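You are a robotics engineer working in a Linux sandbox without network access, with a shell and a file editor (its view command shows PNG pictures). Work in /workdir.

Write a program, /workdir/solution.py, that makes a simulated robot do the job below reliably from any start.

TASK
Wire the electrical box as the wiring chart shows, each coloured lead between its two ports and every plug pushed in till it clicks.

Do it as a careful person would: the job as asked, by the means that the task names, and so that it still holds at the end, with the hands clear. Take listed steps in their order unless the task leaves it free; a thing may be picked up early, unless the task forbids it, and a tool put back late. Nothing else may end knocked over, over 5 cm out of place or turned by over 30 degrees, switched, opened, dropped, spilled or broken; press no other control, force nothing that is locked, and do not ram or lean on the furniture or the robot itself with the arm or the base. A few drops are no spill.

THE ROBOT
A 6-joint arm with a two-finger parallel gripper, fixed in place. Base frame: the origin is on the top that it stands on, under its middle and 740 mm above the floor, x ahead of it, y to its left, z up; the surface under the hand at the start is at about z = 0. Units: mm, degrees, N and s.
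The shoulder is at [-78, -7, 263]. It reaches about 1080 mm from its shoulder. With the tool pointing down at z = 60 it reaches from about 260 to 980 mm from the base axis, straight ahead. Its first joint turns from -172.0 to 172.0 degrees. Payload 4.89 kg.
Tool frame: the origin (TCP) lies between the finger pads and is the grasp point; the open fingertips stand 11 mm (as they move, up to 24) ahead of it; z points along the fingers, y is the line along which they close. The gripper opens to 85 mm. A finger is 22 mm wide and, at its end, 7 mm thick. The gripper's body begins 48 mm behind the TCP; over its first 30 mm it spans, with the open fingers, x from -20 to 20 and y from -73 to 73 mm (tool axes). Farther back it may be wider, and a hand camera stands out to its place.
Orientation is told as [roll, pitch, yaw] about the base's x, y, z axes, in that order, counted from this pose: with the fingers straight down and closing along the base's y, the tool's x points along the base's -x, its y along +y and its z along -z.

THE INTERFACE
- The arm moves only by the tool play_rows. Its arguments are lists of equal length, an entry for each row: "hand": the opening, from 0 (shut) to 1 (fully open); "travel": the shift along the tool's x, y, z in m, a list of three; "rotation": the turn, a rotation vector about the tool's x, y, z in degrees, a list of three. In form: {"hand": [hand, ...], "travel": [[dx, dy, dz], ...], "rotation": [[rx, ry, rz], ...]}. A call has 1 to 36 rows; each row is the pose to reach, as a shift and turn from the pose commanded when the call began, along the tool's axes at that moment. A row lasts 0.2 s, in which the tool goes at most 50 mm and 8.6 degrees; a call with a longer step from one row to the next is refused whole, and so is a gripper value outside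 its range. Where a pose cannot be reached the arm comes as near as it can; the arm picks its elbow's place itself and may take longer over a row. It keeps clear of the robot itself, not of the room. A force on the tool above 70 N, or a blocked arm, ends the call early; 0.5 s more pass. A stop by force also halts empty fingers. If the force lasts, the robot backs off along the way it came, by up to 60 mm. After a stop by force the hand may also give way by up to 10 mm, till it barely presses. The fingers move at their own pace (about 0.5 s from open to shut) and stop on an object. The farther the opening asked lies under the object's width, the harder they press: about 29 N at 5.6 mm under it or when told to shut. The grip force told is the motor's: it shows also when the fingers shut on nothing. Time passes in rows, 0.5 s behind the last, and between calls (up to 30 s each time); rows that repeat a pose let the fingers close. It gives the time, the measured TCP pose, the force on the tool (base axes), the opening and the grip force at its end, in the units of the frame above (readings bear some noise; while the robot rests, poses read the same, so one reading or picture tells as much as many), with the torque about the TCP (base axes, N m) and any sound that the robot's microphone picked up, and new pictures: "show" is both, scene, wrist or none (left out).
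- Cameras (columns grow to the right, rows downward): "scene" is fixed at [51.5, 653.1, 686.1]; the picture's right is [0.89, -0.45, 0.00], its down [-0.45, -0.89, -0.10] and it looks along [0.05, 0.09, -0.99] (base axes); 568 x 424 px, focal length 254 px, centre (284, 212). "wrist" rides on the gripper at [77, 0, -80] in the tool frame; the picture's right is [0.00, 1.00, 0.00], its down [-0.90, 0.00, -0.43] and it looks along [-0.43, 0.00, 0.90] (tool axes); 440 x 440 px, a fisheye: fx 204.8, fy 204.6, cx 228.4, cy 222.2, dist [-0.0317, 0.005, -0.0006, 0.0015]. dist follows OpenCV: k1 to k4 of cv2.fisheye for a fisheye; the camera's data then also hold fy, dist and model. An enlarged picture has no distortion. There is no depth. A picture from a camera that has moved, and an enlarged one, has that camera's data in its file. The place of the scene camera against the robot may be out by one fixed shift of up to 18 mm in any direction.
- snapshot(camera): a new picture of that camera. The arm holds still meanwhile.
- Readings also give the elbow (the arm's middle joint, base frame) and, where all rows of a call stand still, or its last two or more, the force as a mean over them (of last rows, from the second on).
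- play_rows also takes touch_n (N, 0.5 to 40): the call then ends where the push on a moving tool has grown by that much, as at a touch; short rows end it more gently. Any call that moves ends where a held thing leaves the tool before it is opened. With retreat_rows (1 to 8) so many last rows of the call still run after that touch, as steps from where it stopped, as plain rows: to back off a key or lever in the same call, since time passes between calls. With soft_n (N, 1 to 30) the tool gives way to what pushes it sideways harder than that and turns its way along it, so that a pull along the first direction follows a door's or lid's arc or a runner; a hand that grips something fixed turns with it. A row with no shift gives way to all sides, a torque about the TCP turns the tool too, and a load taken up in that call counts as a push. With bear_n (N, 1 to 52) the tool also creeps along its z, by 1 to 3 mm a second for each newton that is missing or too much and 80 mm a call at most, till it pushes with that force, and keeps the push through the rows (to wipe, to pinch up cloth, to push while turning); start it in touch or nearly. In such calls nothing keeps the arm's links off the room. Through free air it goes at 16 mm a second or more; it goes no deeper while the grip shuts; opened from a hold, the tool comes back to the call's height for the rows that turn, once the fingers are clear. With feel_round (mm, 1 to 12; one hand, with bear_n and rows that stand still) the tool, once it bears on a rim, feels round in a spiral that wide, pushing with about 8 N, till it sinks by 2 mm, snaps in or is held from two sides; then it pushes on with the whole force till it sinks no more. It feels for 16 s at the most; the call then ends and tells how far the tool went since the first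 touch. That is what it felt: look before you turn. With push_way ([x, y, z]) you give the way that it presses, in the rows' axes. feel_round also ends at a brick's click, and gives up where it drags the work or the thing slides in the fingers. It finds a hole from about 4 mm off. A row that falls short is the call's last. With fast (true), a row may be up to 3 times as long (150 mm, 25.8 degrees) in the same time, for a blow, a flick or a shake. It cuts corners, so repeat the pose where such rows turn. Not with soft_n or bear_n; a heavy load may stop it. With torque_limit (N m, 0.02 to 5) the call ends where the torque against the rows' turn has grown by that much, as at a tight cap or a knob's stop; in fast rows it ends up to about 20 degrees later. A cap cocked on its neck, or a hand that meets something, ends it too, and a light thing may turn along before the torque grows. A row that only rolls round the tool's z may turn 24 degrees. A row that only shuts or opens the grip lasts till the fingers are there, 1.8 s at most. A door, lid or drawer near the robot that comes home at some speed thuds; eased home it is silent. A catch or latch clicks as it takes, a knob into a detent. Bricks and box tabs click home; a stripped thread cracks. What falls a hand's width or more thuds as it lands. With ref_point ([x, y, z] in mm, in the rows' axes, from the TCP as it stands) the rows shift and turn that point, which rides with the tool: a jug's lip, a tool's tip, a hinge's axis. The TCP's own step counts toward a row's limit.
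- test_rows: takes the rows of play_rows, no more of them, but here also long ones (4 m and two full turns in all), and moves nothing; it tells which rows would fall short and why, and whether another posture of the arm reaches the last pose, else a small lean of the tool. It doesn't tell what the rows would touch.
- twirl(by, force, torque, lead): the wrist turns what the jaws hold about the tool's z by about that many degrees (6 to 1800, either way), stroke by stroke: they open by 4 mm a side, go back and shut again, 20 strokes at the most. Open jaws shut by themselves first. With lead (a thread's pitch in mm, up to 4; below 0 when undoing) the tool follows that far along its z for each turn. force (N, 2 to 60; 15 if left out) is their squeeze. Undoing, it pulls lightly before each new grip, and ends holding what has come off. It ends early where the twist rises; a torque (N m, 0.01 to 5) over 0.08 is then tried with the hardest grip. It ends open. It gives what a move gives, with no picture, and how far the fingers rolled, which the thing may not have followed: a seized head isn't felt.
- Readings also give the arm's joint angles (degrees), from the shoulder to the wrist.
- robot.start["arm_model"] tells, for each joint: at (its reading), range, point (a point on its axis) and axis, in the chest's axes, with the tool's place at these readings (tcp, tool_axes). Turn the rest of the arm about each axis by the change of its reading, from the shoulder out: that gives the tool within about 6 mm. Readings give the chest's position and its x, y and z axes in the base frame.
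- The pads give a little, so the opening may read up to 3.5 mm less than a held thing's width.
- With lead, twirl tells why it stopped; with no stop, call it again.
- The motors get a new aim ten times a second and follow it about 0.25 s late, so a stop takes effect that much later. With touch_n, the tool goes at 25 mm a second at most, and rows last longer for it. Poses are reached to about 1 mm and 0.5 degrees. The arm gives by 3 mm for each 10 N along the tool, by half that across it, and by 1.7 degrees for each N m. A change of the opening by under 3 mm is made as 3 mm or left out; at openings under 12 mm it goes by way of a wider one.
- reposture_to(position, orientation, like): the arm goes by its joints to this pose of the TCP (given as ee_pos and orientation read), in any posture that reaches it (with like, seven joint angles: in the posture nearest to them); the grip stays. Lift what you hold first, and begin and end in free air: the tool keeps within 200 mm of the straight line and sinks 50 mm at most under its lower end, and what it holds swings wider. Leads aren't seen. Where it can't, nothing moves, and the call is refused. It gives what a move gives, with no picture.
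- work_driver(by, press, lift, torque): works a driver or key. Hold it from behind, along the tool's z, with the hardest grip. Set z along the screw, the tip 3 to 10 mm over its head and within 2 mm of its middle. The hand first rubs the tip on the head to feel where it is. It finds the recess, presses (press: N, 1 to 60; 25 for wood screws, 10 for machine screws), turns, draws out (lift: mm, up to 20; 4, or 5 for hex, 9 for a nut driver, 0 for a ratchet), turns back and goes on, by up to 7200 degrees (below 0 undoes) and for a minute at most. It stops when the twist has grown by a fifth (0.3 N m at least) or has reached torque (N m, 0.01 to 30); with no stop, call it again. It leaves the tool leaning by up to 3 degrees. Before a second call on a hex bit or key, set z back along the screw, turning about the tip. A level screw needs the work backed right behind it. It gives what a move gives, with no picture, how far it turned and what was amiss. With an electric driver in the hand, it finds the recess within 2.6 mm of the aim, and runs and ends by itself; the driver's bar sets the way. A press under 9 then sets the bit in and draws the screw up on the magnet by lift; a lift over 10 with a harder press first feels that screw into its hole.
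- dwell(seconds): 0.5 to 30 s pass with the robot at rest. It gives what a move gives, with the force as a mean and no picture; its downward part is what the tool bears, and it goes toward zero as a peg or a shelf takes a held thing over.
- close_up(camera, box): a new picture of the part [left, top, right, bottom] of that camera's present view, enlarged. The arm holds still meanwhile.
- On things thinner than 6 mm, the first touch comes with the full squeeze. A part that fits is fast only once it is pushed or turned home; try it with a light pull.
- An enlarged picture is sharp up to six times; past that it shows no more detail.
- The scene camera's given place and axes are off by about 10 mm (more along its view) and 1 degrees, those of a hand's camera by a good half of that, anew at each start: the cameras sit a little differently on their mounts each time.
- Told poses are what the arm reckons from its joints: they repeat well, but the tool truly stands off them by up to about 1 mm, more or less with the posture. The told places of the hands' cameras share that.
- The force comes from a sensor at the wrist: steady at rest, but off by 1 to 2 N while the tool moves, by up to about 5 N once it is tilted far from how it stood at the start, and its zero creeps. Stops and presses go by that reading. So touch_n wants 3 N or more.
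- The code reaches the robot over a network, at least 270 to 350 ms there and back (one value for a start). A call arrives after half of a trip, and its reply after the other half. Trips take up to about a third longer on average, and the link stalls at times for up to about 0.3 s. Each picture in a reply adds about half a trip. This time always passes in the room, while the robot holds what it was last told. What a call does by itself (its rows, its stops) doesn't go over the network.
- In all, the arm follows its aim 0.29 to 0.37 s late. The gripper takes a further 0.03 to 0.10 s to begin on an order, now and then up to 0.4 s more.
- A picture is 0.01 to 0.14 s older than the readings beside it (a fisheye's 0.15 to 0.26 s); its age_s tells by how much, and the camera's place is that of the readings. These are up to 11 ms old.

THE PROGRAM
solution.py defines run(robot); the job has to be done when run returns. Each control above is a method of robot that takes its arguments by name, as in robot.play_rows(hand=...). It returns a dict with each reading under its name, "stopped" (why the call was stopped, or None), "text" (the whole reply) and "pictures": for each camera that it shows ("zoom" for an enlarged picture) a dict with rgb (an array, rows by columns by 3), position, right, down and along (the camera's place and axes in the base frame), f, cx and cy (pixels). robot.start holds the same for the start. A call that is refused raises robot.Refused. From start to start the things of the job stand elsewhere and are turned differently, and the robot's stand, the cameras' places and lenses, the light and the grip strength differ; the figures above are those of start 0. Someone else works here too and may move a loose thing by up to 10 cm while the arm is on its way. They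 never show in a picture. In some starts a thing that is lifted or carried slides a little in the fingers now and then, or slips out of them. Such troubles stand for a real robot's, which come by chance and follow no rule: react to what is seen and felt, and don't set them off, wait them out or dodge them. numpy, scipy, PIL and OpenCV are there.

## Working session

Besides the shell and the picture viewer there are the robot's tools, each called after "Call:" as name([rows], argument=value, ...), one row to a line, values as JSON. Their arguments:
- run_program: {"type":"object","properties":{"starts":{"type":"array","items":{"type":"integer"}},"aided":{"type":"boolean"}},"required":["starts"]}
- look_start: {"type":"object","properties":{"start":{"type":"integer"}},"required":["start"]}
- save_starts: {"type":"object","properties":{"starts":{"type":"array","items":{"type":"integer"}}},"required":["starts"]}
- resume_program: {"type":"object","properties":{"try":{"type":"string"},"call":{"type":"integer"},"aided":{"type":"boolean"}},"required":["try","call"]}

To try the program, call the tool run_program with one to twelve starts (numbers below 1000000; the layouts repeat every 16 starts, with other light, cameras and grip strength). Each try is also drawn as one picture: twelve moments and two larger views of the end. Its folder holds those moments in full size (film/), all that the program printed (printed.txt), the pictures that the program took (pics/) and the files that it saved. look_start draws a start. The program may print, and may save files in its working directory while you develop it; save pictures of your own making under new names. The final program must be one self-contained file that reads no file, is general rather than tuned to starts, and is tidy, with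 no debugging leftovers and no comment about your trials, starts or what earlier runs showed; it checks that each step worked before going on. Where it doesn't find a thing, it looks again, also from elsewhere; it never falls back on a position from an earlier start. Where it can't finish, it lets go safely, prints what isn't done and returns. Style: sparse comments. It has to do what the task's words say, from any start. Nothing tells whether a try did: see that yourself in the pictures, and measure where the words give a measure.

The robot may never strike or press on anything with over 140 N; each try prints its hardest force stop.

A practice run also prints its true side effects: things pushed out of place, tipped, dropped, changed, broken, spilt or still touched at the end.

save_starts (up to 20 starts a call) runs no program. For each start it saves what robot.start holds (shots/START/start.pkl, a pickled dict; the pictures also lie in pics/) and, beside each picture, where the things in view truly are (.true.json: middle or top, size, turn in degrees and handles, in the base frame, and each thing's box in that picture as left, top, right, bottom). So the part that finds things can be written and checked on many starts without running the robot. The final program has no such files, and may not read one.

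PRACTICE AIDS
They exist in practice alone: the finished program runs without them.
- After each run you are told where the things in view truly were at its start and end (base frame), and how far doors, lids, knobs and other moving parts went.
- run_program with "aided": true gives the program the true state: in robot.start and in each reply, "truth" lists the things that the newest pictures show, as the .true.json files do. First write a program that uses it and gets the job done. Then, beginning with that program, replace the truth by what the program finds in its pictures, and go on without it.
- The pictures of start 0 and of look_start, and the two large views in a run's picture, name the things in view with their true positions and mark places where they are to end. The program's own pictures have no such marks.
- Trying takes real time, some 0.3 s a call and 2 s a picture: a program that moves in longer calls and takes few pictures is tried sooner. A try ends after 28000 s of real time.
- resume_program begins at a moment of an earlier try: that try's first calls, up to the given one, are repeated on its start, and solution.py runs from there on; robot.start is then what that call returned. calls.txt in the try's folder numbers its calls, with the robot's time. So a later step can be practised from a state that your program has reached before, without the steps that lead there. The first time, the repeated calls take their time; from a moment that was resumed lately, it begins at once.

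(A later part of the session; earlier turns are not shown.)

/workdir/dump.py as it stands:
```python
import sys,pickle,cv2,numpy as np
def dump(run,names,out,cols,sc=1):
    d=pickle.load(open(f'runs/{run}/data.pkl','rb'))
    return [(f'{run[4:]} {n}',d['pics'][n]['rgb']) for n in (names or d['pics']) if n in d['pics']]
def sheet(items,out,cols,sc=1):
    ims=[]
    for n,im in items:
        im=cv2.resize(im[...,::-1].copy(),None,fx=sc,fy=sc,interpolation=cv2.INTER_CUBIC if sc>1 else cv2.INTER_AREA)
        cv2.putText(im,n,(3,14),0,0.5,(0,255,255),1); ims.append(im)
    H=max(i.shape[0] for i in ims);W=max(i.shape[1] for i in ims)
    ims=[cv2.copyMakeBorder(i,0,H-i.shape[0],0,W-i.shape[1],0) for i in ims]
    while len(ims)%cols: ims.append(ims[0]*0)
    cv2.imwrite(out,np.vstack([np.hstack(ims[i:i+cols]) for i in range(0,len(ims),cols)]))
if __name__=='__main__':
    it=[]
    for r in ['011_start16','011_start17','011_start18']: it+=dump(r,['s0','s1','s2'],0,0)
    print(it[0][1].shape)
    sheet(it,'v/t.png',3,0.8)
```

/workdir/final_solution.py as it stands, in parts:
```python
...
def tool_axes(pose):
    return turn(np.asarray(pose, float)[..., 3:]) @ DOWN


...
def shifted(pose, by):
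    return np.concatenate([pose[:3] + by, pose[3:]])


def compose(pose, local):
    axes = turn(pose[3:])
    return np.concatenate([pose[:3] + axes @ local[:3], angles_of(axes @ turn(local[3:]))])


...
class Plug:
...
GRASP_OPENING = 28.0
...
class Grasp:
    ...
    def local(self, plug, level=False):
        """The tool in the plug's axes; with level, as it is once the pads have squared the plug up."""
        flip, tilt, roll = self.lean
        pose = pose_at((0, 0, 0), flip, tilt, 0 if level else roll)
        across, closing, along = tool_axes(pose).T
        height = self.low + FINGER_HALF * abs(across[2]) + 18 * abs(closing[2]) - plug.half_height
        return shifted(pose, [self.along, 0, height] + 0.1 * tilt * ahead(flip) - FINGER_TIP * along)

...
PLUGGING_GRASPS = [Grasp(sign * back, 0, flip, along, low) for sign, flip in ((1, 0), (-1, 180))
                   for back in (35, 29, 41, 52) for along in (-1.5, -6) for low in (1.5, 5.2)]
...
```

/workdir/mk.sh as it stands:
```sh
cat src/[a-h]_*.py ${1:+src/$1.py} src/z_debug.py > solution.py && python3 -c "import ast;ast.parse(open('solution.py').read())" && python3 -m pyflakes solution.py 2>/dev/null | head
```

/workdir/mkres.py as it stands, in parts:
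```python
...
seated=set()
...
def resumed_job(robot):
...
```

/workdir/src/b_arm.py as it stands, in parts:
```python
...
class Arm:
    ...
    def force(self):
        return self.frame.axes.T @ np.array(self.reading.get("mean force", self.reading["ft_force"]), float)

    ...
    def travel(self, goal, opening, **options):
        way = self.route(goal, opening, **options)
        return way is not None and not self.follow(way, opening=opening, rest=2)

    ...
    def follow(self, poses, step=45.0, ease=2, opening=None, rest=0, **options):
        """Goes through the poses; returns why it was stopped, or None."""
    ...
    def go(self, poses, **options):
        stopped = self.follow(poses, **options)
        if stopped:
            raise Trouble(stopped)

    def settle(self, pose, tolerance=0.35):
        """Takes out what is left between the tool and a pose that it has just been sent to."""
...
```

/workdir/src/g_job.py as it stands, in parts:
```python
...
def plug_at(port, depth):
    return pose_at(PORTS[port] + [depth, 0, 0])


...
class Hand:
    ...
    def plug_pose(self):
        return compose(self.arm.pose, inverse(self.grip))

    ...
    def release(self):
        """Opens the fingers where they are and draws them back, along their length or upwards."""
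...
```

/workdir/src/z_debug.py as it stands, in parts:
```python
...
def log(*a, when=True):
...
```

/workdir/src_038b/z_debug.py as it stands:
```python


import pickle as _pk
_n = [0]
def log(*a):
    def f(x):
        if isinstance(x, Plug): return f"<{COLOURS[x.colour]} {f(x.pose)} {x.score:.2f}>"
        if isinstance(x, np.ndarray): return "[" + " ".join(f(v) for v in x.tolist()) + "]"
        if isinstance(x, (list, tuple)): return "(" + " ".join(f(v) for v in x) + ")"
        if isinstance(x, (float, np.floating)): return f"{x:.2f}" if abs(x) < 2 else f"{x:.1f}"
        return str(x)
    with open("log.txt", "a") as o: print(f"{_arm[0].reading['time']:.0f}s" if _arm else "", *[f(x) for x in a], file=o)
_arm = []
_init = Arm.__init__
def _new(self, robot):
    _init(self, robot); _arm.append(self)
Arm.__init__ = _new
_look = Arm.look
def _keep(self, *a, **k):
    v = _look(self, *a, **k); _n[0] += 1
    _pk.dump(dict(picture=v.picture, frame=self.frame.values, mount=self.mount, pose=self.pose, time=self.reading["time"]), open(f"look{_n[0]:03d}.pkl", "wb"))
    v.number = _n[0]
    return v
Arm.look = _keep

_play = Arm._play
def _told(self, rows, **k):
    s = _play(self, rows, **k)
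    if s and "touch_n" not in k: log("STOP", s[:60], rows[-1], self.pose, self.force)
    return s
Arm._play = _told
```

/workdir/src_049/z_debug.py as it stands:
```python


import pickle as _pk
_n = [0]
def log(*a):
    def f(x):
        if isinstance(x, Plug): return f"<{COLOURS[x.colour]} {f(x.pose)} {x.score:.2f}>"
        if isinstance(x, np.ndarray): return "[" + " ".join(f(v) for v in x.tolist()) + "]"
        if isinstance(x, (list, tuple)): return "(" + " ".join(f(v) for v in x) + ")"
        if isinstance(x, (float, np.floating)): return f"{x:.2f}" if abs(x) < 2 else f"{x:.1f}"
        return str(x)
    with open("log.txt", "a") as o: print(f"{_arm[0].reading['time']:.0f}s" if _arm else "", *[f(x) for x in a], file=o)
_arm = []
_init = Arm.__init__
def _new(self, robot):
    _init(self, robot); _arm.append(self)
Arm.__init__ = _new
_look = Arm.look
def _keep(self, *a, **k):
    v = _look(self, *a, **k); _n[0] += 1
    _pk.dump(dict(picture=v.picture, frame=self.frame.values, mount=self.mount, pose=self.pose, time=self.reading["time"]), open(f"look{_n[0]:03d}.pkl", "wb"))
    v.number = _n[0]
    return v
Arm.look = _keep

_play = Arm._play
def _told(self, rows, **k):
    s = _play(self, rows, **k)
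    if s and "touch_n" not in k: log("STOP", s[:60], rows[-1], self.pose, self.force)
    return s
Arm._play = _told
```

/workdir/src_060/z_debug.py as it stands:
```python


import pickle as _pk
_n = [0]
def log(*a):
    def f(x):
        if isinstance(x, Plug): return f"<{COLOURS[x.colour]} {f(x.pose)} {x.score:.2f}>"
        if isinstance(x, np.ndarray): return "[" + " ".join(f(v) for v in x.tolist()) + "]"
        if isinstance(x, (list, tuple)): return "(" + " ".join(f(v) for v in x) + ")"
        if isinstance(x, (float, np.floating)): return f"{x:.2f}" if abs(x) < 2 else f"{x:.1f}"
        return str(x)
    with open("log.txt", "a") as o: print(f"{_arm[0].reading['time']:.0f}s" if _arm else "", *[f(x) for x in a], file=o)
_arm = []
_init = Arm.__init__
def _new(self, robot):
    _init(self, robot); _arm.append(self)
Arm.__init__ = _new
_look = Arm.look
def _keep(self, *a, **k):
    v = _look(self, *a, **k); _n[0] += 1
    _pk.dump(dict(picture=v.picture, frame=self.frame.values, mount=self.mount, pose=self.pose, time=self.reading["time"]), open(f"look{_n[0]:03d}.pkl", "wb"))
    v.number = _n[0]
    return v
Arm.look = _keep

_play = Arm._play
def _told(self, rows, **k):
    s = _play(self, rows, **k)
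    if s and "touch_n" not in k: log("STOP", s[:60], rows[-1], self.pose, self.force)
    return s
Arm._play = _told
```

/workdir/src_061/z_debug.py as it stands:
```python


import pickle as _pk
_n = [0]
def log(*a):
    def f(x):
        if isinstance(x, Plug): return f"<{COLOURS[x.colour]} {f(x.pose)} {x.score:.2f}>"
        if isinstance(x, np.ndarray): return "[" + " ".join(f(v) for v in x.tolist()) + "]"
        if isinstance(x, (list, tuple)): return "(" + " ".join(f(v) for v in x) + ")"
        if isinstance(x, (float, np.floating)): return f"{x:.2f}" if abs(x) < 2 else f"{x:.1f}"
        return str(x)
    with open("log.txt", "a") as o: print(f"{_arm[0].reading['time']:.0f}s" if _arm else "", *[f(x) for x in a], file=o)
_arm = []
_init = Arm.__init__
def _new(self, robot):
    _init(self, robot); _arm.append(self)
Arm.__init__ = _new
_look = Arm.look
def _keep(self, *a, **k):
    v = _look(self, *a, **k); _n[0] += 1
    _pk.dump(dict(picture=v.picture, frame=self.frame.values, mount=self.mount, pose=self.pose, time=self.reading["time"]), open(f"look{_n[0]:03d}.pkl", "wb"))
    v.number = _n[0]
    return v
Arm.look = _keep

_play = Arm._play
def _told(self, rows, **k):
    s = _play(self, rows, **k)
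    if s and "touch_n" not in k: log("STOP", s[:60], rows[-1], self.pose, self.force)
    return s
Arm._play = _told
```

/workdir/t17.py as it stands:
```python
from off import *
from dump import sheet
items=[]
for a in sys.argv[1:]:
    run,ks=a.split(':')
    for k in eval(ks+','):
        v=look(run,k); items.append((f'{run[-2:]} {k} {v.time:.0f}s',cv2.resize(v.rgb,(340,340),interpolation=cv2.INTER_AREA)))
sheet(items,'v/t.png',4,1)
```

```bash
cd /workdir; sed -n 185,352p runs/062_start202/log.txt | grep -v "costs\|survey\|nearer\|examine" | cut -c1-190
```

```text
987s STAGED
992s GONE 7 0.00 0.99 128
996s next <orange [-183.4 72.3 7.0 84.1 0.00 0.00] 0.75> 11
1007s grasp <orange [-184.0 71.6 7.2 85.4 1.28 -0.38] 0.45> 3.6 (0 -15 0) 13 1.50 [0.00 0.00 45.0]
1014s width 18.0 [0.58 -0.02 -0.11 0.03 0.10 0.19] [-0.09 -0.28 1.06]
1014s carry [-173.5 21.6 45.0 85.6] [-220.0 49.0 45.0 85.0] [-220.0 49.0 40.0 85.0] [-220.0 49.0 30.0 85.0] [-220.0 49.0 35.0 84.6] [-220.0 49.0 30.0 85.0]
1029s STAGED
1038s next <orange [-214.1 49.9 7.0 95.9 0.00 0.00] 0.96> 11
1050s grasp <orange [-214.9 50.3 7.1 95.4 -0.93 0.17] 0.53> 0.07 (0 35 0) -1.50 1.50 [0.00 0.00 45.0]
1057s width 18.0 [-0.26 0.12 -0.22 -0.28 -0.20 -0.08] [-0.41 0.65 -1.22]
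1057s carry [-195.7 6.5 100.0 95.0] [-120.0 -190.0 143.5 0.00] [-79.0 -190.0 123.5 0.00] [-44.0 -190.0 113.5 0.00]
1066s held 142 [-0.15 0.13 0.52 -0.48 -1.03 -0.01] (0.46 0.46 0.46) 18.0
1075s push -18.7 [3.3 0.92 -1.20] 
1077s press -15.3 [-17.7 -0.54 6.6] heard: snap [-0.52 0.22 0.07 -0.93 0.40]
1078s eased -15.4 [-6.6 1.28 6.1]
1083s SEATED 11
1111s TUG blue [-119.1 54.9 24.5 5.2 -0.00 0.00] 299.9 [-48.0 65.4 7.0] [-250.0 50.0 27.5 1.12 0.00 0.00]
1117s cord 4.8 2.7
1142s next <blue [-170.2 30.1 7.0 -148.3 0.00 0.00] 0.69> 7
1158s grasp <blue [-169.4 31.1 7.3 -150.1 1.09 0.18] 0.40> 2.9 (0 0 0) 0 5.2 [0.00 0.00 45.0]
1164s width 18.0 [-0.02 -0.05 -0.06 0.24 -0.10 0.40] [0.27 0.31 0.19]
1164s carry [-163.6 12.1 45.0 -150.0] [-265.0 58.0 45.0 115.0] [-265.0 58.0 40.0 115.0] [-265.0 58.0 30.0 115.0] [-265.0 58.0 35.0 70.0] [-265.0 58.0 30.0 115.0]
1184s STAGED
1193s next <blue [-219.2 26.1 7.0 165.9 0.00 0.00] 0.87> 7
1208s grasp <blue [-219.6 26.5 7.1 165.6 -2.2 -0.25] 0.47> 2.9 (0 15 0) 0 5.2 [0.00 0.00 45.0]
1214s width 18.0 [-0.11 -0.15 -0.61 -0.02 0.00 -0.19] [-0.53 -0.06 0.42]
1214s carry [-198.9 8.9 45.0 165.6] [-245.0 58.0 45.0 100.0] [-245.0 58.0 40.0 100.0] [-245.0 58.0 30.0 100.0] [-245.0 58.0 35.0 60.6] [-245.0 58.0 30.0 100.0]
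1233s STAGED
1242s next <blue [-222.8 36.1 7.0 153.2 0.00 0.00] 0.92> 7
1258s grasp <blue [-223.3 36.1 7.0 151.9 -2.8 -0.78] 0.49> 2.7 (0 -15 0) 0 1.50 [0.00 0.00 45.0]
1264s width 18.0 [-0.16 -0.62 0.79 0.05 0.10 0.00] [0.79 0.01 0.15]
1264s carry [-201.6 15.5 45.0 152.5] [-265.0 88.0 45.0 115.0] [-265.0 88.0 40.0 115.0] [-265.0 88.0 30.0 115.0] [-265.0 88.0 35.0 92.5] [-265.0 88.0 30.0 115.0]
1281s STAGED
1290s next <blue [-217.9 48.2 7.0 152.6 0.00 0.00] 0.96> 7
1313s grasp <blue [-218.3 48.2 7.1 151.6 -1.58 -0.96] 0.49> 2.8 (180 0 0) 0 5.2 [0.00 0.00 45.0]
1319s width 18.0 [0.30 0.55 -0.26 -0.04 -0.10 0.00] [-0.11 0.30 0.33]
1319s carry [-197.3 24.7 45.0 152.4] [-245.0 113.0 45.0 100.0] [-245.0 113.0 40.0 100.0] [-245.0 113.0 30.0 100.0] [-245.0 113.0 30.0 100.0] [-245.0 113.0 30.0 100.0]
1335s STAGED
1344s next <blue [-204.5 64.7 7.0 145.4 0.00 0.00] 0.97> 7
1358s grasp <blue [-205.0 64.7 7.1 145.3 -2.5 0.02] 0.48> 2.7 (0 0 0) 0 1.50 [0.00 0.00 45.0]
1365s width 18.0 [-0.07 0.08 0.34 -0.12 0.00 0.30] [-0.13 0.07 0.00]
1365s carry [-188.6 35.8 45.0 145.3] [-265.0 113.0 45.0 115.0] [-265.0 113.0 40.0 115.0] [-265.0 113.0 30.0 115.0] [-265.0 113.0 35.0 96.8] [-265.0 113.0 30.0 115.0]
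1381s STAGED
1390s next <blue [-208.4 49.9 7.0 154.7 0.00 0.00] 0.93> 7
1407s grasp <blue [-209.1 49.8 7.1 153.6 -1.00 -0.83] 0.50> 3.0 (0 -30 0) 0 1.50 [0.00 0.00 45.0]
1414s width 18.0 [0.18 -0.13 0.09 -0.04 -0.10 0.26] [1.05 0.12 0.05]
1414s carry [-191.2 25.2 45.0 154.3] [-265.0 113.0 45.0 115.0] [-265.0 113.0 40.0 115.0] [-265.0 113.0 30.0 115.0] [-265.0 113.0 35.0 91.4] [-265.0 113.0 30.0 115.0]
1431s STAGED
1441s next <yellow [-270.4 -7.6 7.0 -169.7 0.00 0.00] 1.05> 8
1456s grasp <yellow [-270.6 -7.2 7.0 -170.0 0.80 -0.28] 0.56> 0.07 (0 35 0) -1.50 1.50 [0.00 0.00 45.0]
1463s width 18.0 [-0.41 -0.43 0.08 0.08 -0.20 -0.16] [-1.09 -0.18 0.11]
1463s carry [-235.0 42.5 100.0 -169.8] [-120.0 38.0 143.5 0.00] [-79.0 38.0 123.5 0.00] [-44.0 38.0 113.5 0.00]
1476s held 206 [1.71 0.44 -1.35 0.40 0.10 -0.03] (0.49 0.49 0.50) 18.0
1485s push -19.5 [0.28 -0.00 -1.30] 
1487s press -14.2 [-16.2 -3.1 5.8] heard: snap [0.27 0.02 -0.19 -1.31 -0.10]
1488s eased -14.3 [-11.7 -3.1 7.3]
1493s SEATED 8
1499s next <blue [-198.4 51.7 7.0 165.2 0.00 0.00] 0.94> 7
1518s grasp <blue [-198.0 53.3 9.7 163.6 0.73 1.03] 0.50> 2.9 (0 0 -10) 0 1.50 [0.00 0.00 45.0]
1524s width 19.2 [0.17 -0.16 0.77 0.28 0.10 0.10] [-0.23 0.28 0.23]
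1524s carry [-184.4 26.1 45.0 165.4] [-265.0 113.0 45.0 115.0] [-265.0 113.0 40.0 115.0] [-265.0 113.0 30.0 115.0] [-265.0 113.0 35.0 84.9] [-265.0 113.0 30.0 115.0]
1543s STAGED
1553s next <blue [-185.9 61.2 7.0 157.9 0.00 0.00] 0.94> 7
1573s grasp <blue [-186.3 61.0 7.1 158.0 -1.36 -0.10] 0.48> 3.0 (180 15 0) 0 1.50 [0.00 0.00 45.0]
1579s width 18.0 [-0.49 0.41 0.59 0.13 0.30 -0.10] [0.47 0.21 1.06]
1579s carry [-175.5 33.4 45.0 158.0] [-265.0 113.0 45.0 115.0] [-265.0 113.0 40.0 115.0] [-265.0 113.0 30.0 115.0] [-265.0 113.0 32.5 102.1] [-265.0 113.0 30.0 115.0]
1595s STAGED
1604s next <blue [-187.6 62.5 7.0 157.4 0.00 0.00] 0.95> 7
1625s grasp <blue [-188.1 62.1 7.1 156.2 -0.81 -1.25] 0.50> 3.0 (180 -15 0) 0 1.50 [0.00 0.00 45.0]
1632s width 18.0 [0.19 0.06 0.69 0.01 -0.00 -0.10] [-0.28 -0.40 0.13]
1632s carry [-176.4 34.1 45.0 157.0] [-265.0 113.0 45.0 115.0] [-265.0 113.0 40.0 115.0] [-265.0 113.0 30.0 115.0] [-265.0 113.0 32.5 102.4] [-265.0 113.0 30.0 115.0]
1648s STAGED
1656s next <blue [-189.3 67.2 7.0 154.3 0.00 0.00] 0.95> 7
1674s grasp <blue [-188.4 68.5 11.3 150.6 -1.60 76.3] 0.51> 2.8 (0 0 10) 0 1.50 [0.00 0.00 45.0]
1678s grasp <blue [-189.7 66.9 7.3 153.9 -2.2 -0.91] 0.49> 3.1 (0 -15 0) 0 1.50 [0.00 0.00 45.0]
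1684s width 18.0 [0.35 -0.34 -0.81 0.04 0.00 0.00] [1.10 -0.07 0.91]
1684s carry [-177.7 37.1 45.0 154.1] [-265.0 113.0 45.0 115.0] [-265.0 113.0 40.0 115.0] [-265.0 113.0 30.0 115.0] [-265.0 113.0 35.0 91.6] [-265.0 113.0 30.0 115.0]
1701s STAGED
1731s TUG blue [-152.1 46.3 24.5 -14.5 -0.00 0.00] 184.1 [-188.8 58.7 7.0] [-175.0 -30.0 27.5 -44.5 0.00 0.00]
1736s cord 4.5 3.2
1759s next <blue [-176.8 18.8 7.0 -182.6 0.00 0.00] 0.92> 7
1782s grasp <blue [-177.6 18.9 7.2 -183.0 1.07 -0.22] 0.52> 3.1 (180 0 0) 0 1.50 [0.00 0.00 45.0]
1788s width 18.0 [0.22 -0.19 -0.96 -0.33 0.20 0.00] [0.04 -0.24 0.72]
1788s carry [-169.2 3.6 45.0 177.1] [-220.0 -62.0 45.0 -85.0] [-220.0 -62.0 40.0 -85.0] [-220.0 -62.0 30.0 -85.0] [-220.0 -62.0 35.0 -40.0] [-220.0 -62.0 30.0 -85.0]
1807s STAGED
1816s next <blue [-190.8 -1.70 7.0 -132.0 0.00 0.00] 0.91> 7
1838s grasp <blue [-191.7 -2.0 7.9 -132.7 0.79 11.3] 0.50> 1.12 (180 -35 0) -1.50 1.50 [0.00 0.00 45.0]
1844s width 18.0 [-0.06 -0.23 0.08 -0.23 -0.25 0.08] [-0.45 0.54 2.2]
1844s carry [-179.2 -10.8 100.0 -133.2] [-120.0 114.0 143.5 0.00] [-79.0 114.0 123.5 0.00] [-44.0 114.0 113.5 0.00]
1855s held 264 [0.13 0.73 -3.6 -0.60 1.12 -0.18] (0.37 0.41 0.41) 18.0
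1857s held 265 [0.13 -0.26 -0.06 -0.25 0.07 -0.36] (0.40 0.39 0.39) 18.0
1866s push -21.2 [-0.07 0.07 -1.50] 
1868s press -15.7 [-17.9 -2.5 3.1] heard: snap [0.25 -0.52 -0.14 -0.81 -0.05]
1869s eased -15.7 [-1.77 -0.78 2.3]
1873s SEATED 7
1886s gauge 0:0.8/0.9/0.38 1:1.2/-1.2/0.51 2:0.9/1.2/0.36 3:0.0/-3.9/0.34 4:1.3/1.2/0.51 5:1.3/1.2/0.37 6:0.7/0.7/0.53 7:0.9/-0.1/0.45 8:1.0/0.8/0.51 9:0.9/-0.4/0.49 10:1.1/0.1/0.46 11:1.2/-
1890s gauge 0:0.5/-0.1/0.38 1:0.8/-0.6/0.49 2:0.6/1.0/0.34 3:0.2/-4.7/0.51 4:1.1/0.6/0.53 5:0.9/1.0/0.23 6:0.6/0.8/0.53 7:0.7/-0.2/0.46 8:0.6/0.3/0.52 9:0.8/-0.2/0.49 10:0.9/-0.5/0.48 11:1.0
```

```bash
cd /workdir; grep -v "costs\|nearer\|examine" runs/062_start205/log.txt | awk '$1+0>1200 && $1+0<1420' | cut -c1-230; echo; grep -v "costs\|nearer\|examine\|survey" runs/062_start202/log.txt | awk '$1+0>600 && $1+0<995' | cut -c1-190
```

```text
1208s held 203 [1.05 -0.12 0.29 0.55 0.32 -0.10] (0.46 0.46 0.45) 18.0
1216s push -19.3 [0.80 -2.6 2.0] 
1218s press -14.7 [-16.2 -3.2 9.1] heard: snap [0.26 -0.25 0.34 -0.48 -0.00]
1219s eased -14.7 [-7.2 -2.5 9.5]
1224s SEATED 11
1230s gauge 0:0.9/1.1/0.31 1:0.8/-0.7/0.47 2:-0.2/4.7/0.41 3:0.7/-0.3/0.30 4:0.8/0.0/0.44 5:0.8/1.8/0.34 6:0.9/0.2/0.46 7:0.9/-0.0/0.41 8:0.7/0.7/0.43 9:0.7/-0.3/0.47 10:0.7/-0.6/0.43 11:0.7/0.0/0.45
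1233s gauge 0:0.8/1.2/0.32 1:1.0/-0.5/0.48 2:-0.3/4.9/0.33 3:1.1/-0.3/0.47 4:1.0/0.0/0.46 5:0.6/-0.5/0.26 6:0.9/0.8/0.46 7:1.0/0.1/0.41 8:1.0/0.6/0.43 9:0.7/-0.1/0.46 10:0.6/-0.5/0.44 11:1.0/-0.5/0.46
1233s PROUD 2 <white [-16.8 30.2 40.0 4.9 0.00 0.00] 0.33>
1246s push -16.6 [-9.7 -4.1 2.4] 
1248s press -14.8 [-22.5 -4.2 5.8]  [0.21 0.10 0.04 -0.80 -0.25]
1249s eased -14.8 [-7.4 -2.2 5.9]
1256s GONE 8 0.03 0.98 210
1260s survey 212 <yellow [-16.5 74.5 7.0 -49.5 0.00 0.00] 0.72>
1268s survey 217 <yellow [-16.9 73.6 7.0 -48.5 0.00 0.00] 0.63>
1273s survey 220 <yellow [-17.7 75.6 7.0 -49.7 0.00 0.00] 0.71>
1278s TUG yellow [-142.2 107.0 26.9 -0.02 25.0 0.00] 192.1 [-17.7 75.6 7.0] [-182.4 230.0 29.9 -29.5 25.0 0.00]
1283s cord 4.8 3.1
1302s survey 226 <yellow [-75.7 73.4 7.0 -9.4 0.00 0.00] 1.01>
1302s next <yellow [-75.7 73.4 7.0 -9.4 0.00 0.00] 1.01> 8
1307s TROUBLE no grasp reaches the plug
1317s survey 232 <yellow [-76.0 73.6 7.0 -8.6 0.00 0.00] 1.00>
1317s next <yellow [-76.0 73.6 7.0 -8.6 0.00 0.00] 1.00> 8
1323s TROUBLE no grasp reaches the plug
1334s survey 238 <yellow [-75.5 74.0 7.0 -7.6 0.00 0.00] 1.02>
1334s next <yellow [-75.5 74.0 7.0 -7.6 0.00 0.00] 1.02> 8
1346s grasp <yellow [-78.5 72.1 12.9 -31.7 -21.3 81.1] 0.51> 9.7 (0 15 20) 0 5.2 [0.00 0.00 45.0]
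1346s TROUBLE no grasp reaches the plug
1358s survey 245 <yellow [-75.9 73.9 7.0 -7.8 0.00 0.00] 1.01>
1366s survey 250 <yellow [-75.5 74.6 7.0 -12.0 0.00 0.00] 0.93>
1371s survey 253 <yellow [-75.9 74.0 7.0 -6.8 0.00 0.00] 1.01>
1371s TROUBLE no part of the cord can be taken
1379s survey 258 <yellow [-75.8 73.8 7.0 -8.0 0.00 0.00] 1.01>
1379s next <yellow [-75.8 73.8 7.0 -8.0 0.00 0.00] 1.01> 8
1386s TROUBLE no grasp reaches the plug
1399s survey 264 <yellow [-76.0 73.7 7.0 -8.6 0.00 0.00] 1.02>
1407s survey 269 <yellow [-74.9 72.6 7.0 -6.8 0.00 0.00] 0.99>
1412s survey 272 <yellow [-76.0 73.9 7.0 -9.3 0.00 0.00] 1.00>
1412s TROUBLE no part of the cord can be taken

608s next <green [-249.8 -142.0 7.0 94.2 0.00 0.00] 1.00> 9
621s grasp <green [-250.5 -141.4 12.1 92.4 -1.33 32.9] 0.51> 0.07 (0 35 0) -1.50 1.50 [0.00 0.00 45.0]
627s width 18.4 [0.21 -0.48 0.33 -0.13 0.02 0.05] [-1.36 0.04 -1.56]
627s carry [-220.4 -146.6 100.0 93.0] [-120.0 -38.0 143.5 0.00] [-79.0 -38.0 123.5 0.00] [-44.0 -38.0 113.5 0.00]
636s held 81 [1.12 0.28 -1.42 -1.03 0.64 -0.11] (0.41 0.41 0.41) 18.0
645s push -19.3 [1.63 0.92 -1.50] 
647s press -14.8 [-17.0 -1.44 5.1] heard: snap [-0.15 -0.18 0.03 -0.96 -0.31]
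649s eased -14.8 [-9.1 -0.63 5.9]
654s SEATED 9
660s next <blue [-255.5 93.5 7.0 128.9 0.00 0.00] 0.94> 7
673s grasp <blue [-256.0 93.9 8.0 129.1 -5.6 -0.12] 0.45> 0.56 (0 35 0) -1.50 5.2 [0.00 0.00 45.0]
680s width 18.0 [0.12 0.10 0.63 0.12 0.29 -0.00] [-1.34 -0.10 -0.98]
680s carry [-224.4 56.2 100.0 129.4] [-120.0 114.0 143.5 0.00] [-79.0 114.0 123.5 0.00] [-44.0 114.0 113.5 0.00]
690s held 89 [0.56 0.08 -1.60 0.02 -0.29 -0.43] (0.44 0.44 0.44) 18.0
699s push -19.8 [0.78 0.78 -0.70] 
701s press -14.9 [-16.1 -2.3 5.0] heard: snap [0.13 -0.64 0.06 -1.89 -0.35]
702s eased -14.9 [-10.4 -1.34 4.9]
707s SEATED 7
713s next <white [-256.7 140.0 7.0 112.6 0.00 0.00] 1.09> 10
727s grasp <white [-256.8 140.8 6.9 112.5 0.93 0.16] 0.59> 0.08 (0 35 0) -1.50 1.50 [0.00 0.00 45.0]
733s width 18.0 [-0.32 -0.73 -0.02 -0.24 0.20 -0.16] [-0.91 0.45 -1.21]
733s carry [-225.2 107.7 100.0 112.2] [-120.0 -114.0 143.5 0.00] [-79.0 -114.0 123.5 0.00] [-44.0 -114.0 113.5 0.00]
743s held 97 [0.70 0.43 -0.59 -0.48 -0.19 -0.04] (0.57 0.57 0.57) 18.0
752s push -18.1 [6.0 1.48 -2.1] 
754s press -15.5 [-18.1 -1.47 6.3] heard: snap [0.15 -0.14 -0.04 -0.78 -0.37]
755s eased -15.5 [-7.1 0.78 6.2]
760s SEATED 10
766s next <red [-261.4 -18.6 7.0 -116.5 0.00 0.00] 1.01> 6
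784s grasp <red [-261.5 -18.2 9.6 -121.2 -10.9 10.1] 0.48> 2.3 (0 0 0) 0 1.50 [0.00 0.00 45.0]
790s width 18.4 [-0.67 0.17 0.25 -0.11 -0.23 -0.00] [0.33 -0.04 0.08]
790s carry [-228.3 16.6 45.0 -120.6] [-265.0 -49.0 45.0 -115.0] [-265.0 -49.0 40.0 -115.0] [-265.0 -49.0 30.0 -115.0] [-265.0 -49.0 35.0 -111.7] [-265.0 -49.0 30.0 -115.0]
806s STAGED
820s next <red [-264.2 -50.3 7.0 -114.8 0.00 0.00] 1.02> 6
837s grasp <red [-264.7 -49.2 9.0 -116.7 -9.0 1.37] 0.51> 2.5 (0 15 0) 0 1.50 [0.00 0.00 45.0]
843s width 18.0 [0.29 0.45 -0.65 0.22 -0.13 0.00] [-0.46 0.15 1.03]
843s carry [-230.3 -5.4 45.0 -116.6] [-265.0 66.0 45.0 -115.0] [-265.0 66.0 40.0 -115.0] [-265.0 66.0 30.0 -115.0] [-265.0 66.0 35.0 -113.9] [-265.0 66.0 30.0 -115.0]
858s STAGED
873s next <red [-264.7 63.3 7.0 -127.2 0.00 0.00] 1.01> 6
896s grasp <red [-265.7 63.6 7.1 -127.7 0.38 -0.27] 0.53> 1.08 (180 -35 0) -1.50 1.50 [0.00 0.00 45.0]
902s width 18.0 [0.12 0.02 0.18 -0.23 0.20 -0.16] [-0.42 -0.08 0.46]
902s carry [-231.0 73.4 100.0 -127.8] [-120.0 190.0 143.5 0.00] [-79.0 190.0 123.5 0.00] [-44.0 190.0 113.5 0.00]
912s held 119 [0.41 -0.07 -0.16 -0.43 -0.05 -0.15] (0.42 0.41 0.42) 18.0
920s push -25.3 [0.49 -0.50 -0.30] 
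924s held 120 [0.53 0.33 -0.07 0.04 -0.04 -0.63] (0.43 0.42 0.43) 18.0
933s push -20.0 [-0.28 0.99 -1.60] 
935s press -15.4 [-17.0 -3.5 5.0] heard: snap [-0.08 0.64 0.01 -1.09 -0.46]
936s eased -15.5 [-11.7 -3.7 6.8]
941s SEATED 6
954s next <orange [-135.5 62.8 7.0 60.5 0.00 0.00] 0.62> 11
964s grasp <orange [-136.7 63.4 7.1 64.8 1.08 -0.99] 0.47> 7.7 (0 0 0) 13 5.2 [0.00 0.00 45.0]
971s width 18.0 [-0.02 -0.11 -0.06 0.21 -0.00 0.20] [0.02 -0.11 0.57]
971s carry [-137.0 63.0 115.0 65.0] [-179.4 -64.2 115.0 65.0] [-195.0 49.0 45.0 65.0] [-195.0 49.0 40.0 65.0] [-195.0 49.0 30.0 65.0] [-195.0 49.0 35.0 65.1] [-195.0 49.0 30.0 65.0]
987s STAGED
992s GONE 7 0.00 0.99 128
```

```bash
cd /workdir; for f in runs/0[456]*/log.txt; do grep -A3 "PROUD" $f | grep "PROUD\|press\|TROUBLE" | sed "s|^|${f:5:12} |" | cut -c1-120; done | head -70; grep -c GONE runs/0[456]*/log.txt | grep -v ":0"
```

```text
049_start141 1134s PROUD 11 <orange [-17.3 -186.9 106.0 -6.0 0.00 0.00] 0.46>
049_start141 1148s press -14.9 [-22.9 1.22 7.9]  [-0.46 1.39 0.48 -1.00 -0.08]
059_start148 1316s PROUD 4 <orange [-16.8 -94.8 40.0 -4.7 0.00 0.00] 0.47>
059_start148 1324s TROUBLE stopped in row 9: the force on the tool changed by as much as was asked; the commanded pose n
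059_start148 1339s PROUD 5 <green [-20.5 -156.9 40.0 -8.6 0.00 0.00] 0.11>
059_start148 1354s press -18.0 [-24.6 3.2 5.9]  [0.41 0.47 -0.50 -0.90 0.00]
059_start148 1370s PROUD 4 <orange [-17.0 -95.0 40.0 -3.9 0.00 0.00] 0.46>
059_start148 1378s TROUBLE stopped in row 10: the force on the tool changed by as much as was asked; the commanded pose 
059_start148 1393s PROUD 10 <white [-18.0 -114.8 106.0 2.8 0.00 0.00] 0.44>
059_start148 1406s press -16.9 [-23.4 4.0 6.6]  [-0.21 0.18 0.20 -1.30 0.00]
059_start148 1423s PROUD 11 <orange [-16.7 -189.8 106.0 -2.3 0.00 0.00] 0.43>
059_start148 1436s press -16.2 [-22.9 1.69 5.2]  [-0.07 -0.42 -0.24 -1.30 0.08]
061_start178 1284s PROUD 0 <yellow [-16.7 158.0 40.0 4.5 0.00 0.00] 0.25>
061_start178 1298s press -15.7 [-25.2 0.80 1.97]  [0.48 0.22 0.12 -0.70 -0.13]
062_start189 578s PROUD 5 <green [-20.8 -152.8 40.0 -18.5 0.00 0.00] 0.44>
062_start189 593s press -15.4 [-19.0 -2.5 5.6]  [2.5 -1.45 -6.6 -1.40 0.00]
062_start189 609s PROUD 5 <green [-16.6 -158.1 40.0 -6.4 0.00 0.00] 0.44>
062_start189 623s press -15.8 [-23.4 -2.00 2.9]  [-0.17 0.48 -0.18 -1.30 -0.25]
062_start194 1304s PROUD 4 <orange [-16.5 -97.4 40.0 3.6 0.00 0.00] 0.47>
062_start194 1318s press -16.5 [-25.1 -5.5 -0.22]  [0.33 -0.54 0.02 -0.90 0.06]
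062_start194 1335s PROUD 10 <white [-17.9 -115.3 106.0 4.0 0.00 0.00] 0.55>
062_start194 1348s press -15.3 [-24.7 -1.79 2.6]  [-0.11 0.52 0.18 -1.10 -0.08]
062_start205 760s PROUD 5 <green [-18.0 -158.0 40.0 -6.1 0.00 0.00] 0.41>
062_start205 773s press -12.0 [-20.9 -3.0 6.6]  [-0.19 0.37 0.18 -0.90 -0.25]
062_start205 1233s PROUD 2 <white [-16.8 30.2 40.0 4.9 0.00 0.00] 0.33>
062_start205 1248s press -14.8 [-22.5 -4.2 5.8]  [0.21 0.10 0.04 -0.80 -0.25]
runs/042_start138/log.txt:5
runs/049_start138/log.txt:1
runs/049_start141/log.txt:11
runs/059_start148/log.txt:1
runs/062_start202/log.txt:1
runs/062_start205/log.txt:1
```

```bash
cd /workdir; python3 t17.py 062_start205:204,206,208,210,225,229,235,241 062_start202:121,124,128,130
```

```text
(no output)
```

View /workdir/v/t.png

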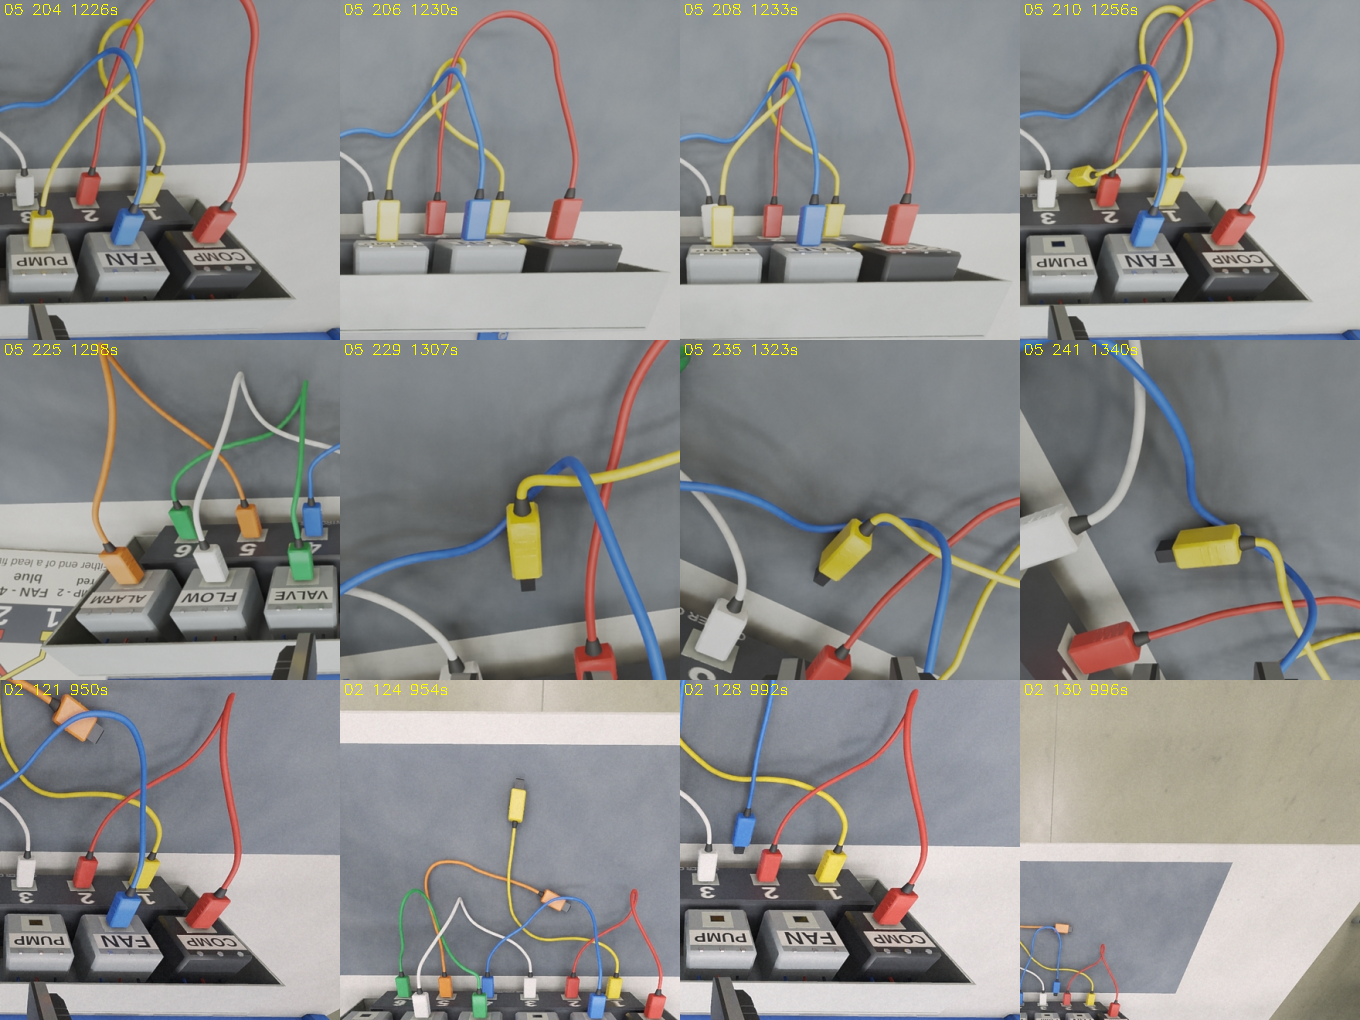

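```bash
cd /workdir; cat mkres.py; cat b_one.py; echo ----; cat src/x_res.py; grep -n "survey\|SEATED" runs/062_start196/log.txt | cut -c1-60 | head; grep -B3 -A8 "PROUD 5" runs/062_start189/log.txt | cut -c1-150
```

```text
"""python3 mkres.py RUN TIME body  -> src/x_res.py, prints the call to resume from (the survey logged at TIME)"""
import sys,re
run,t,body=sys.argv[1],int(sys.argv[2]),sys.argv[3]
L=open(f'runs/{run}/log.txt').read()
cal=re.search(r'CAL \[([^\]]*)\] \[([^\]]*)\]',L)
ch=re.search(r'chart \[([^\]]*)\]',L)
seated=set()
for l in L.splitlines():
    m=re.match(r'(\d+)s (SEATED|GONE) (\d+)',l)
    if m and int(m[1])<=t: (seated.add)(int(m[3]))
calls=[l.split() for l in open(f'runs/{run}/calls.txt')]
call=[c[0] for c in calls if c[3]=='close_up' and float(c[1])<t+1][-1]
tup=lambda s:tuple(map(float,s.split()))
src=open('src/y_resume.py').read()+f'''

def resumed_job(robot):
    arm = resumed(robot, {tup(cal[1])}, {tup(cal[2])}); arm.opening = GRASP_OPENING
    job = Job.__new__(Job); job.arm = arm; job.seated = {{}}; job.furniture = list(arm.solids) + [CHART_ROOM]
    job.tried = {seated or 'set()'}; job.laid = np.zeros(6); job.attempts = [collections.Counter() for _ in COLOURS]
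    job.misses = []; job.presses = collections.Counter(); job.gauged = True
    job.far = -np.sign((arm.frame.axes.T @ -arm.frame.origin)[1])
    job.hand = Hand(arm, neutral_tint(arm.look(GROUND)))
    job.wiring = np.array({[int(x) for x in ch[1].split()]}).reshape(6, 2)
    arm.solids = list(job.furniture)
    for port in job.tried: job.note(port, int(np.argwhere(job.wiring == port)[0, 0]))
    return job
'''+open(body).read()
open('src/x_res.py','w').write(src)
print(run,'call',call,sorted(seated))

COL = "orange"
def run(robot):
  job = resumed_job(robot); arm, hand = job.arm, job.hand
  colour = COLOURS.index(COL)
  for k in range(4):
    job.survey(0)
    if not job.open_ports(colour): break
    plugs = [p for p in job.table.plugs if p.colour == colour]
    try:
        job.attempts[colour]["all"] += 1
        if not plugs: job.tug(colour); continue
        log("next", plugs[0], job.open_ports(colour)[0])
        job.transfer(plugs[0], job.open_ports(colour)[0])
    except Trouble as t:
        log("TROUBLE", t); hand.let_go()
  job.survey(0)
----

def resumed(robot, frame, mount):
    class R:
        def __getattr__(self, k): return getattr(robot, k)
    r = R(); r.start = dict(robot.start)
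    r.start["pictures"] = robot.snapshot(camera="wrist")["pictures"]
    if "ee_pos" not in r.start: r.start.update({k: v for k, v in robot.dwell(seconds=0.5).items() if k != "pictures"})
    r.start["arm_model"] = {'range': [[-170.0, 170.0], [-95.0, 112.0], [0.0, 0.0], [2.0, 164.0], [-66.0, 273.0], [-170.0, 170.0], [-175.0, 175.0]], 'point': [[60.0, 0.0, 0.0], [-77.8, -6.7, 0.0], [-77.8, -6.7, 0.0], [46.7, 128.8, 404.9], [28.1, 512.8, 328.5], [-98.7, 506.7, 328.5], [-103.6, 606.7, 228.6]], 'axis': [[0.0, 0.0, 1.0], [-0.9988, -0.0485, 0.0], [0.0, 0.0, 0.0], [-0.9988, -0.0485, 0.0], [0.9988, 0.0485, 0.0], [0.0485, -0.9988, -0.001], [0.0001, 0.001, -1.0]], 'tcp': [-103.6, 606.8, 86.6]}
    r.start["chest position"] = [0.0, 0.0, 263.1]
    arm = Arm(r); arm.frame = Frame(*frame); arm.mount = np.array(mount); arm.solids = list(FURNITURE)
    return arm


def resumed_job(robot):
    arm = resumed(robot, (650.1, 169.2, 0.11, 90.1), (0.15, -0.83, 10.2, -0.43, 0.16, -0.09)); arm.opening = GRASP_OPENING
    job = Job.__new__(Job); job.arm = arm; job.seated = {}; job.furniture = list(arm.solids) + [CHART_ROOM]
    job.tried = {0, 1, 2, 3, 4}; job.laid = np.zeros(6); job.attempts = [collections.Counter() for _ in COLOURS]
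    job.misses = []; job.presses = collections.Counter(); job.gauged = True
    job.far = -np.sign((arm.frame.axes.T @ -arm.frame.origin)[1])
    job.hand = Hand(arm, neutral_tint(arm.look(GROUND)))
    job.wiring = np.array([1, 6, 4, 11, 0, 8, 5, 9, 3, 7, 2, 10]).reshape(6, 2)
    arm.solids = list(job.furniture)
    for port in job.tried: job.note(port, int(np.argwhere(job.wiring == port)[0, 0]))
    return job

def run(robot):
    global ROUNDS
    ROUNDS = 50
    job = resumed_job(robot)
    job.work()
    job.survey(0)
    print(sorted(job.seated))
3:63s survey 13 <red [-60.9 280.3 7.0 4.3 0.00 0.00] 0.98> <
15:122s SEATED 3
16:128s survey 20 <red [-60.8 280.6 7.0 4.8 0.00 0.00] 0.96>
30:198s SEATED 4
31:205s survey 28 <red [-61.3 280.5 7.0 4.8 0.00 0.00] 0.94>
43:262s SEATED 2
44:269s survey 36 <red [-60.9 280.5 7.0 5.0 0.00 0.00] 0.99>
56:330s SEATED 0
57:337s survey 44 <red [-61.0 280.0 7.0 3.4 0.00 0.00] 0.96>
69:398s SEATED 5
571s doubt 5 0.57 0.56 80
575s gauge 0:0.8/0.2/0.44 1:0.9/-0.5/0.46 2:0.6/-0.4/0.41 3:0.8/-0.2/0.47 4:0.6/-0.4/0.45 5:-4.5/-18.8/0.43
578s gauge 0:0.7/0.4/0.45 1:0.9/-0.4/0.47 2:0.5/-0.2/0.41 3:0.8/-0.1/0.45 4:0.7/-0.4/0.45 5:-4.3/-18.5/0.44
578s PROUD 5 <green [-20.8 -152.8 40.0 -18.5 0.00 0.00] 0.44>
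591s push -19.2 [-0.30 -0.90 -0.50] 
593s press -15.4 [-19.0 -2.5 5.6]  [2.5 -1.45 -6.6 -1.40 0.00]
594s eased -15.7 [-4.6 -3.3 4.7]
606s gauge 0:0.8/0.3/0.45 1:1.1/-0.4/0.46 2:0.7/-0.3/0.40 3:0.8/-0.4/0.46 4:0.6/-0.0/0.45 5:-0.1/-6.4/0.43
609s gauge 0:0.8/0.4/0.45 1:1.1/-0.7/0.47 2:0.6/-0.5/0.42 3:0.8/-0.4/0.44 4:0.7/-0.2/0.45 5:-0.1/-6.4/0.44
609s PROUD 5 <green [-16.6 -158.1 40.0 -6.4 0.00 0.00] 0.44>
621s push -16.2 [-11.0 -0.88 -0.90] 
623s press -15.8 [-23.4 -2.00 2.9]  [-0.17 0.48 -0.18 -1.30 -0.25]
624s eased -15.5 [-8.2 -0.48 3.4]
636s gauge 0:1.1/0.2/0.45 1:1.2/-0.4/0.46 2:1.0/-0.3/0.40 3:1.2/-0.1/0.47 4:1.1/-0.1/0.45 5:1.1/-0.9/0.43
640s survey 95 <red [-132.2 285.1 7.0 74.7 0.00 0.00] 0.83> <orange [-185.8 96.5 7.0 99.1 0.00 0.00] 0.99> <yellow [-110.3 284.7 7.0 72.8 0.00 0.00] 0
640s costs ((red 45.5 4 tug) (orange 41.8 4 ) (yellow 25.5 2 tug) (green 10.2 1 ) (blue 2.2 0 ) (white 12.7 1 ))
640s next <blue [-227.2 38.0 7.0 121.8 0.00 0.00] 0.91> 7
649s examine 98 <blue [-227.5 39.1 7.0 122.4 0.00 0.00] 1.01>
```

```bash
cd /workdir; cat > b_pull.py <<'EOF'

def run(robot):
    job = resumed_job(robot); arm, hand = job.arm, job.hand
    port = 3; plug = Plug(job.seated[port].colour, plug_at(port, -15.6))
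    grip = PLUGGING_GRASPS[0].local(plug, True)
    pose = compose(plug.pose, grip)
    assert arm.travel(shifted(pose, -45 * tool_axes(pose)[:, 2]), GRASP_OPENING, then=[pose])
    arm.go([pose], step=5, rest=2); arm.settle(pose)
    arm.grip(0); hand.held, hand.grip = plug, grip
    x0 = hand.plug_pose[0]
    def to(d):
        arm.heard = ""
        arm.follow([shifted(pose, [d, 0, 0])], rest=2)
        return hand.plug_pose[0] - x0, arm.force[0], arm.heard
    for deep in (-3, -5, -7, -10):
        log("cycle", deep)
        for d in np.arange(0, deep - 0.1, -1.0): log("out", d, *to(d))
        for d in np.arange(deep + 1, 7.1, 1.0): log("in", d, *to(d))
        to(3)
    hand.release()
EOF
python3 mkres.py 062_start196 128 b_pull.py; sh mk.sh x_res
```

```text
062_start196 call 75 [3]
```

Call:
resume_program(try="062_start196", call=75)

```text
start 196: the program ran to its end; ended at 283 s after 95 calls; force stops 0; side effects: none; picture: runs/063_start196/film.png
truly, at the start (base frame, mm): green lead middle [364.0, 85.0, 4.0]; green plug middle [306.0, 177.0, 7.0], turned 16.0 degrees; green plug middle [356.0, 191.0, 7.0], turned 16.0 degrees; red lead middle [401.0, 10.0, 3.0]; red plug middle [369.0, 113.0, 7.0], turned 3.0 degrees; red plug middle [421.0, 115.0, 7.0], turned 3.0 degrees; orange lead middle [535.0, -19.0, 3.0]; orange plug middle [496.0, 80.0, 7.0], turned 7.0 degrees; orange plug middle [548.0, 87.0, 7.0], turned 7.0 degrees; yellow lead middle [843.0, 15.0, 3.0]; yellow plug middle [805.0, 115.0, 7.0], turned 7.0 degrees; yellow plug middle [856.0, 121.0, 7.0], turned 7.0 degrees; blue lead middle [781.0, -85.0, 3.0]; blue plug middle [797.0, 21.0, 7.0], turned -22.0 degrees; blue plug middle [845.0, 1.0, 7.0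], turned -22.0 degrees; white lead middle [989.0, 59.0, 3.0]
truly, at the end (base frame, mm): green lead middle [364.0, 85.0, 4.0]; green plug middle [306.0, 177.0, 7.0], turned 16.0 degrees; green plug middle [356.0, 191.0, 7.0], turned 16.0 degrees; red lead middle [401.0, 10.0, 3.0]; red plug middle [369.0, 113.0, 7.0], turned 3.0 degrees; red plug middle [421.0, 115.0, 7.0], turned 3.0 degrees; orange lead middle [535.0, -19.0, 3.0]; orange plug middle [496.0, 80.0, 7.0], turned 7.0 degrees; orange plug middle [548.0, 87.0, 7.0], turned 7.0 degrees; yellow lead middle [843.0, 15.0, 3.0]; yellow plug middle [805.0, 115.0, 7.0], turned 7.0 degrees; yellow plug middle [856.0, 121.0, 7.0], turned 7.0 degrees; blue lead middle [680.0, 10.0, 11.0]; blue plug middle [682.0, 159.0, 40.0], turned 0.0 degrees; blue plug middle [802.0, -68.0, 7.0], turned -104.0 degrees; white lead middle [989.0, 59.0, 3.0]
```

```bash
cd /workdir; sh mk.sh; awk '{ $1=""; printf "%s |", $0; if ($2=="cycle") print "" }' runs/063_start196/log.txt | sed 's/ out / o/g; s/ in / i/g'
```

```text
 cycle -3 |
 o0.00 -0.00 0.24 | o-1.00 -0.06 2.7 | o-2.0 -0.10 5.0 | o-3.0 -0.13 7.7 | i-2.0 -0.20 4.8 | i-1.00 -0.13 2.5 | i0.00 -0.20 -0.52 | i1.00 -0.14 -3.2 | i2.0 -0.14 -3.2 | i3.0 -0.11 -6.2 | i4.0 -0.08 -8.7 | i5.0 -0.01 -11.3 | i6.0 0.02 -14.4 | i7.0 0.02 -17.1 | cycle -5 |
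 o0.00 0.00 -0.07 | o-1.00 -0.06 2.9 | o-2.0 -0.03 5.3 | o-3.0 -0.12 8.4 | o-4.0 -0.62 9.1 | o-5.0 -1.09 9.5 | i-4.0 -1.12 8.4 | i-3.0 -1.16 5.9 | i-2.0 -1.13 2.8 | i-1.00 -1.16 0.84 | i0.00 -1.13 -2.1 | i1.00 -1.17 -4.6 | i2.0 -1.14 -6.4 | i3.0 -1.18 -7.6 | i4.0 -0.31 -7.9 | i5.0 -0.04 -9.5 | i6.0 0.02 -12.2 | i7.0 0.05 -15.6 | cycle -7 |
 o0.00 0.07 0.78 | o-1.00 -0.03 3.5 | o-2.0 0.00 5.9 | o-3.0 -0.13 8.7 | o-4.0 -0.49 10.5 | o-5.0 -0.89 11.0 | o-6.0 -3.1 10.4 | o-7.0 -3.5 10.9 | i-6.0 -3.6 9.4 | i-5.0 -3.6 6.9 | i-4.0 -3.6 3.6 | i-3.0 -3.7 1.52 | i-2.0 -3.6 -1.67 | i-1.00 -3.6 -4.2 | i0.00 -3.6 -6.7 | i1.00 -2.3 -8.3 | i2.0 -2.3 -8.3 | i3.0 -0.81 -8.3 | i4.0 0.19 -8.8 | i5.0 0.16 -10.7 | i6.0 0.22 -13.2 | i7.0 0.25 -16.3 | cycle -10 |
 o0.00 0.27 0.15 | o-1.00 0.20 2.9 | o-2.0 0.10 5.4 | o-3.0 0.07 8.3 | o-4.0 -0.39 9.9 | o-5.0 -0.89 10.5 | o-6.0 -2.4 9.7 | o-7.0 -3.5 10.1 | o-8.0 -8.8 2.5 heard: pop | o-9.0 -9.8 0.87 | o-10.0 -9.8 0.87 | i-9.0 -9.8 0.94 | i-8.0 -9.4 -1.24 | i-7.0 -8.2 -4.2 | i-6.0 -7.6 -4.8 | i-5.0 -7.5 -5.5 | i-4.0 -6.4 -4.4 | i-3.0 -6.1 -6.0 | i-2.0 -5.2 -8.6 | i-1.00 -5.0 -9.7 | i0.00 -4.6 -12.1 | i1.00 -4.1 -12.9 | i2.0 -3.8 -14.4 | i3.0 -0.01 -8.3 heard: snap | i4.0 0.16 -9.0 | i5.0 0.22 -11.8 | i6.0 0.29 -14.5 | i7.0 0.32 -17.8 |
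```

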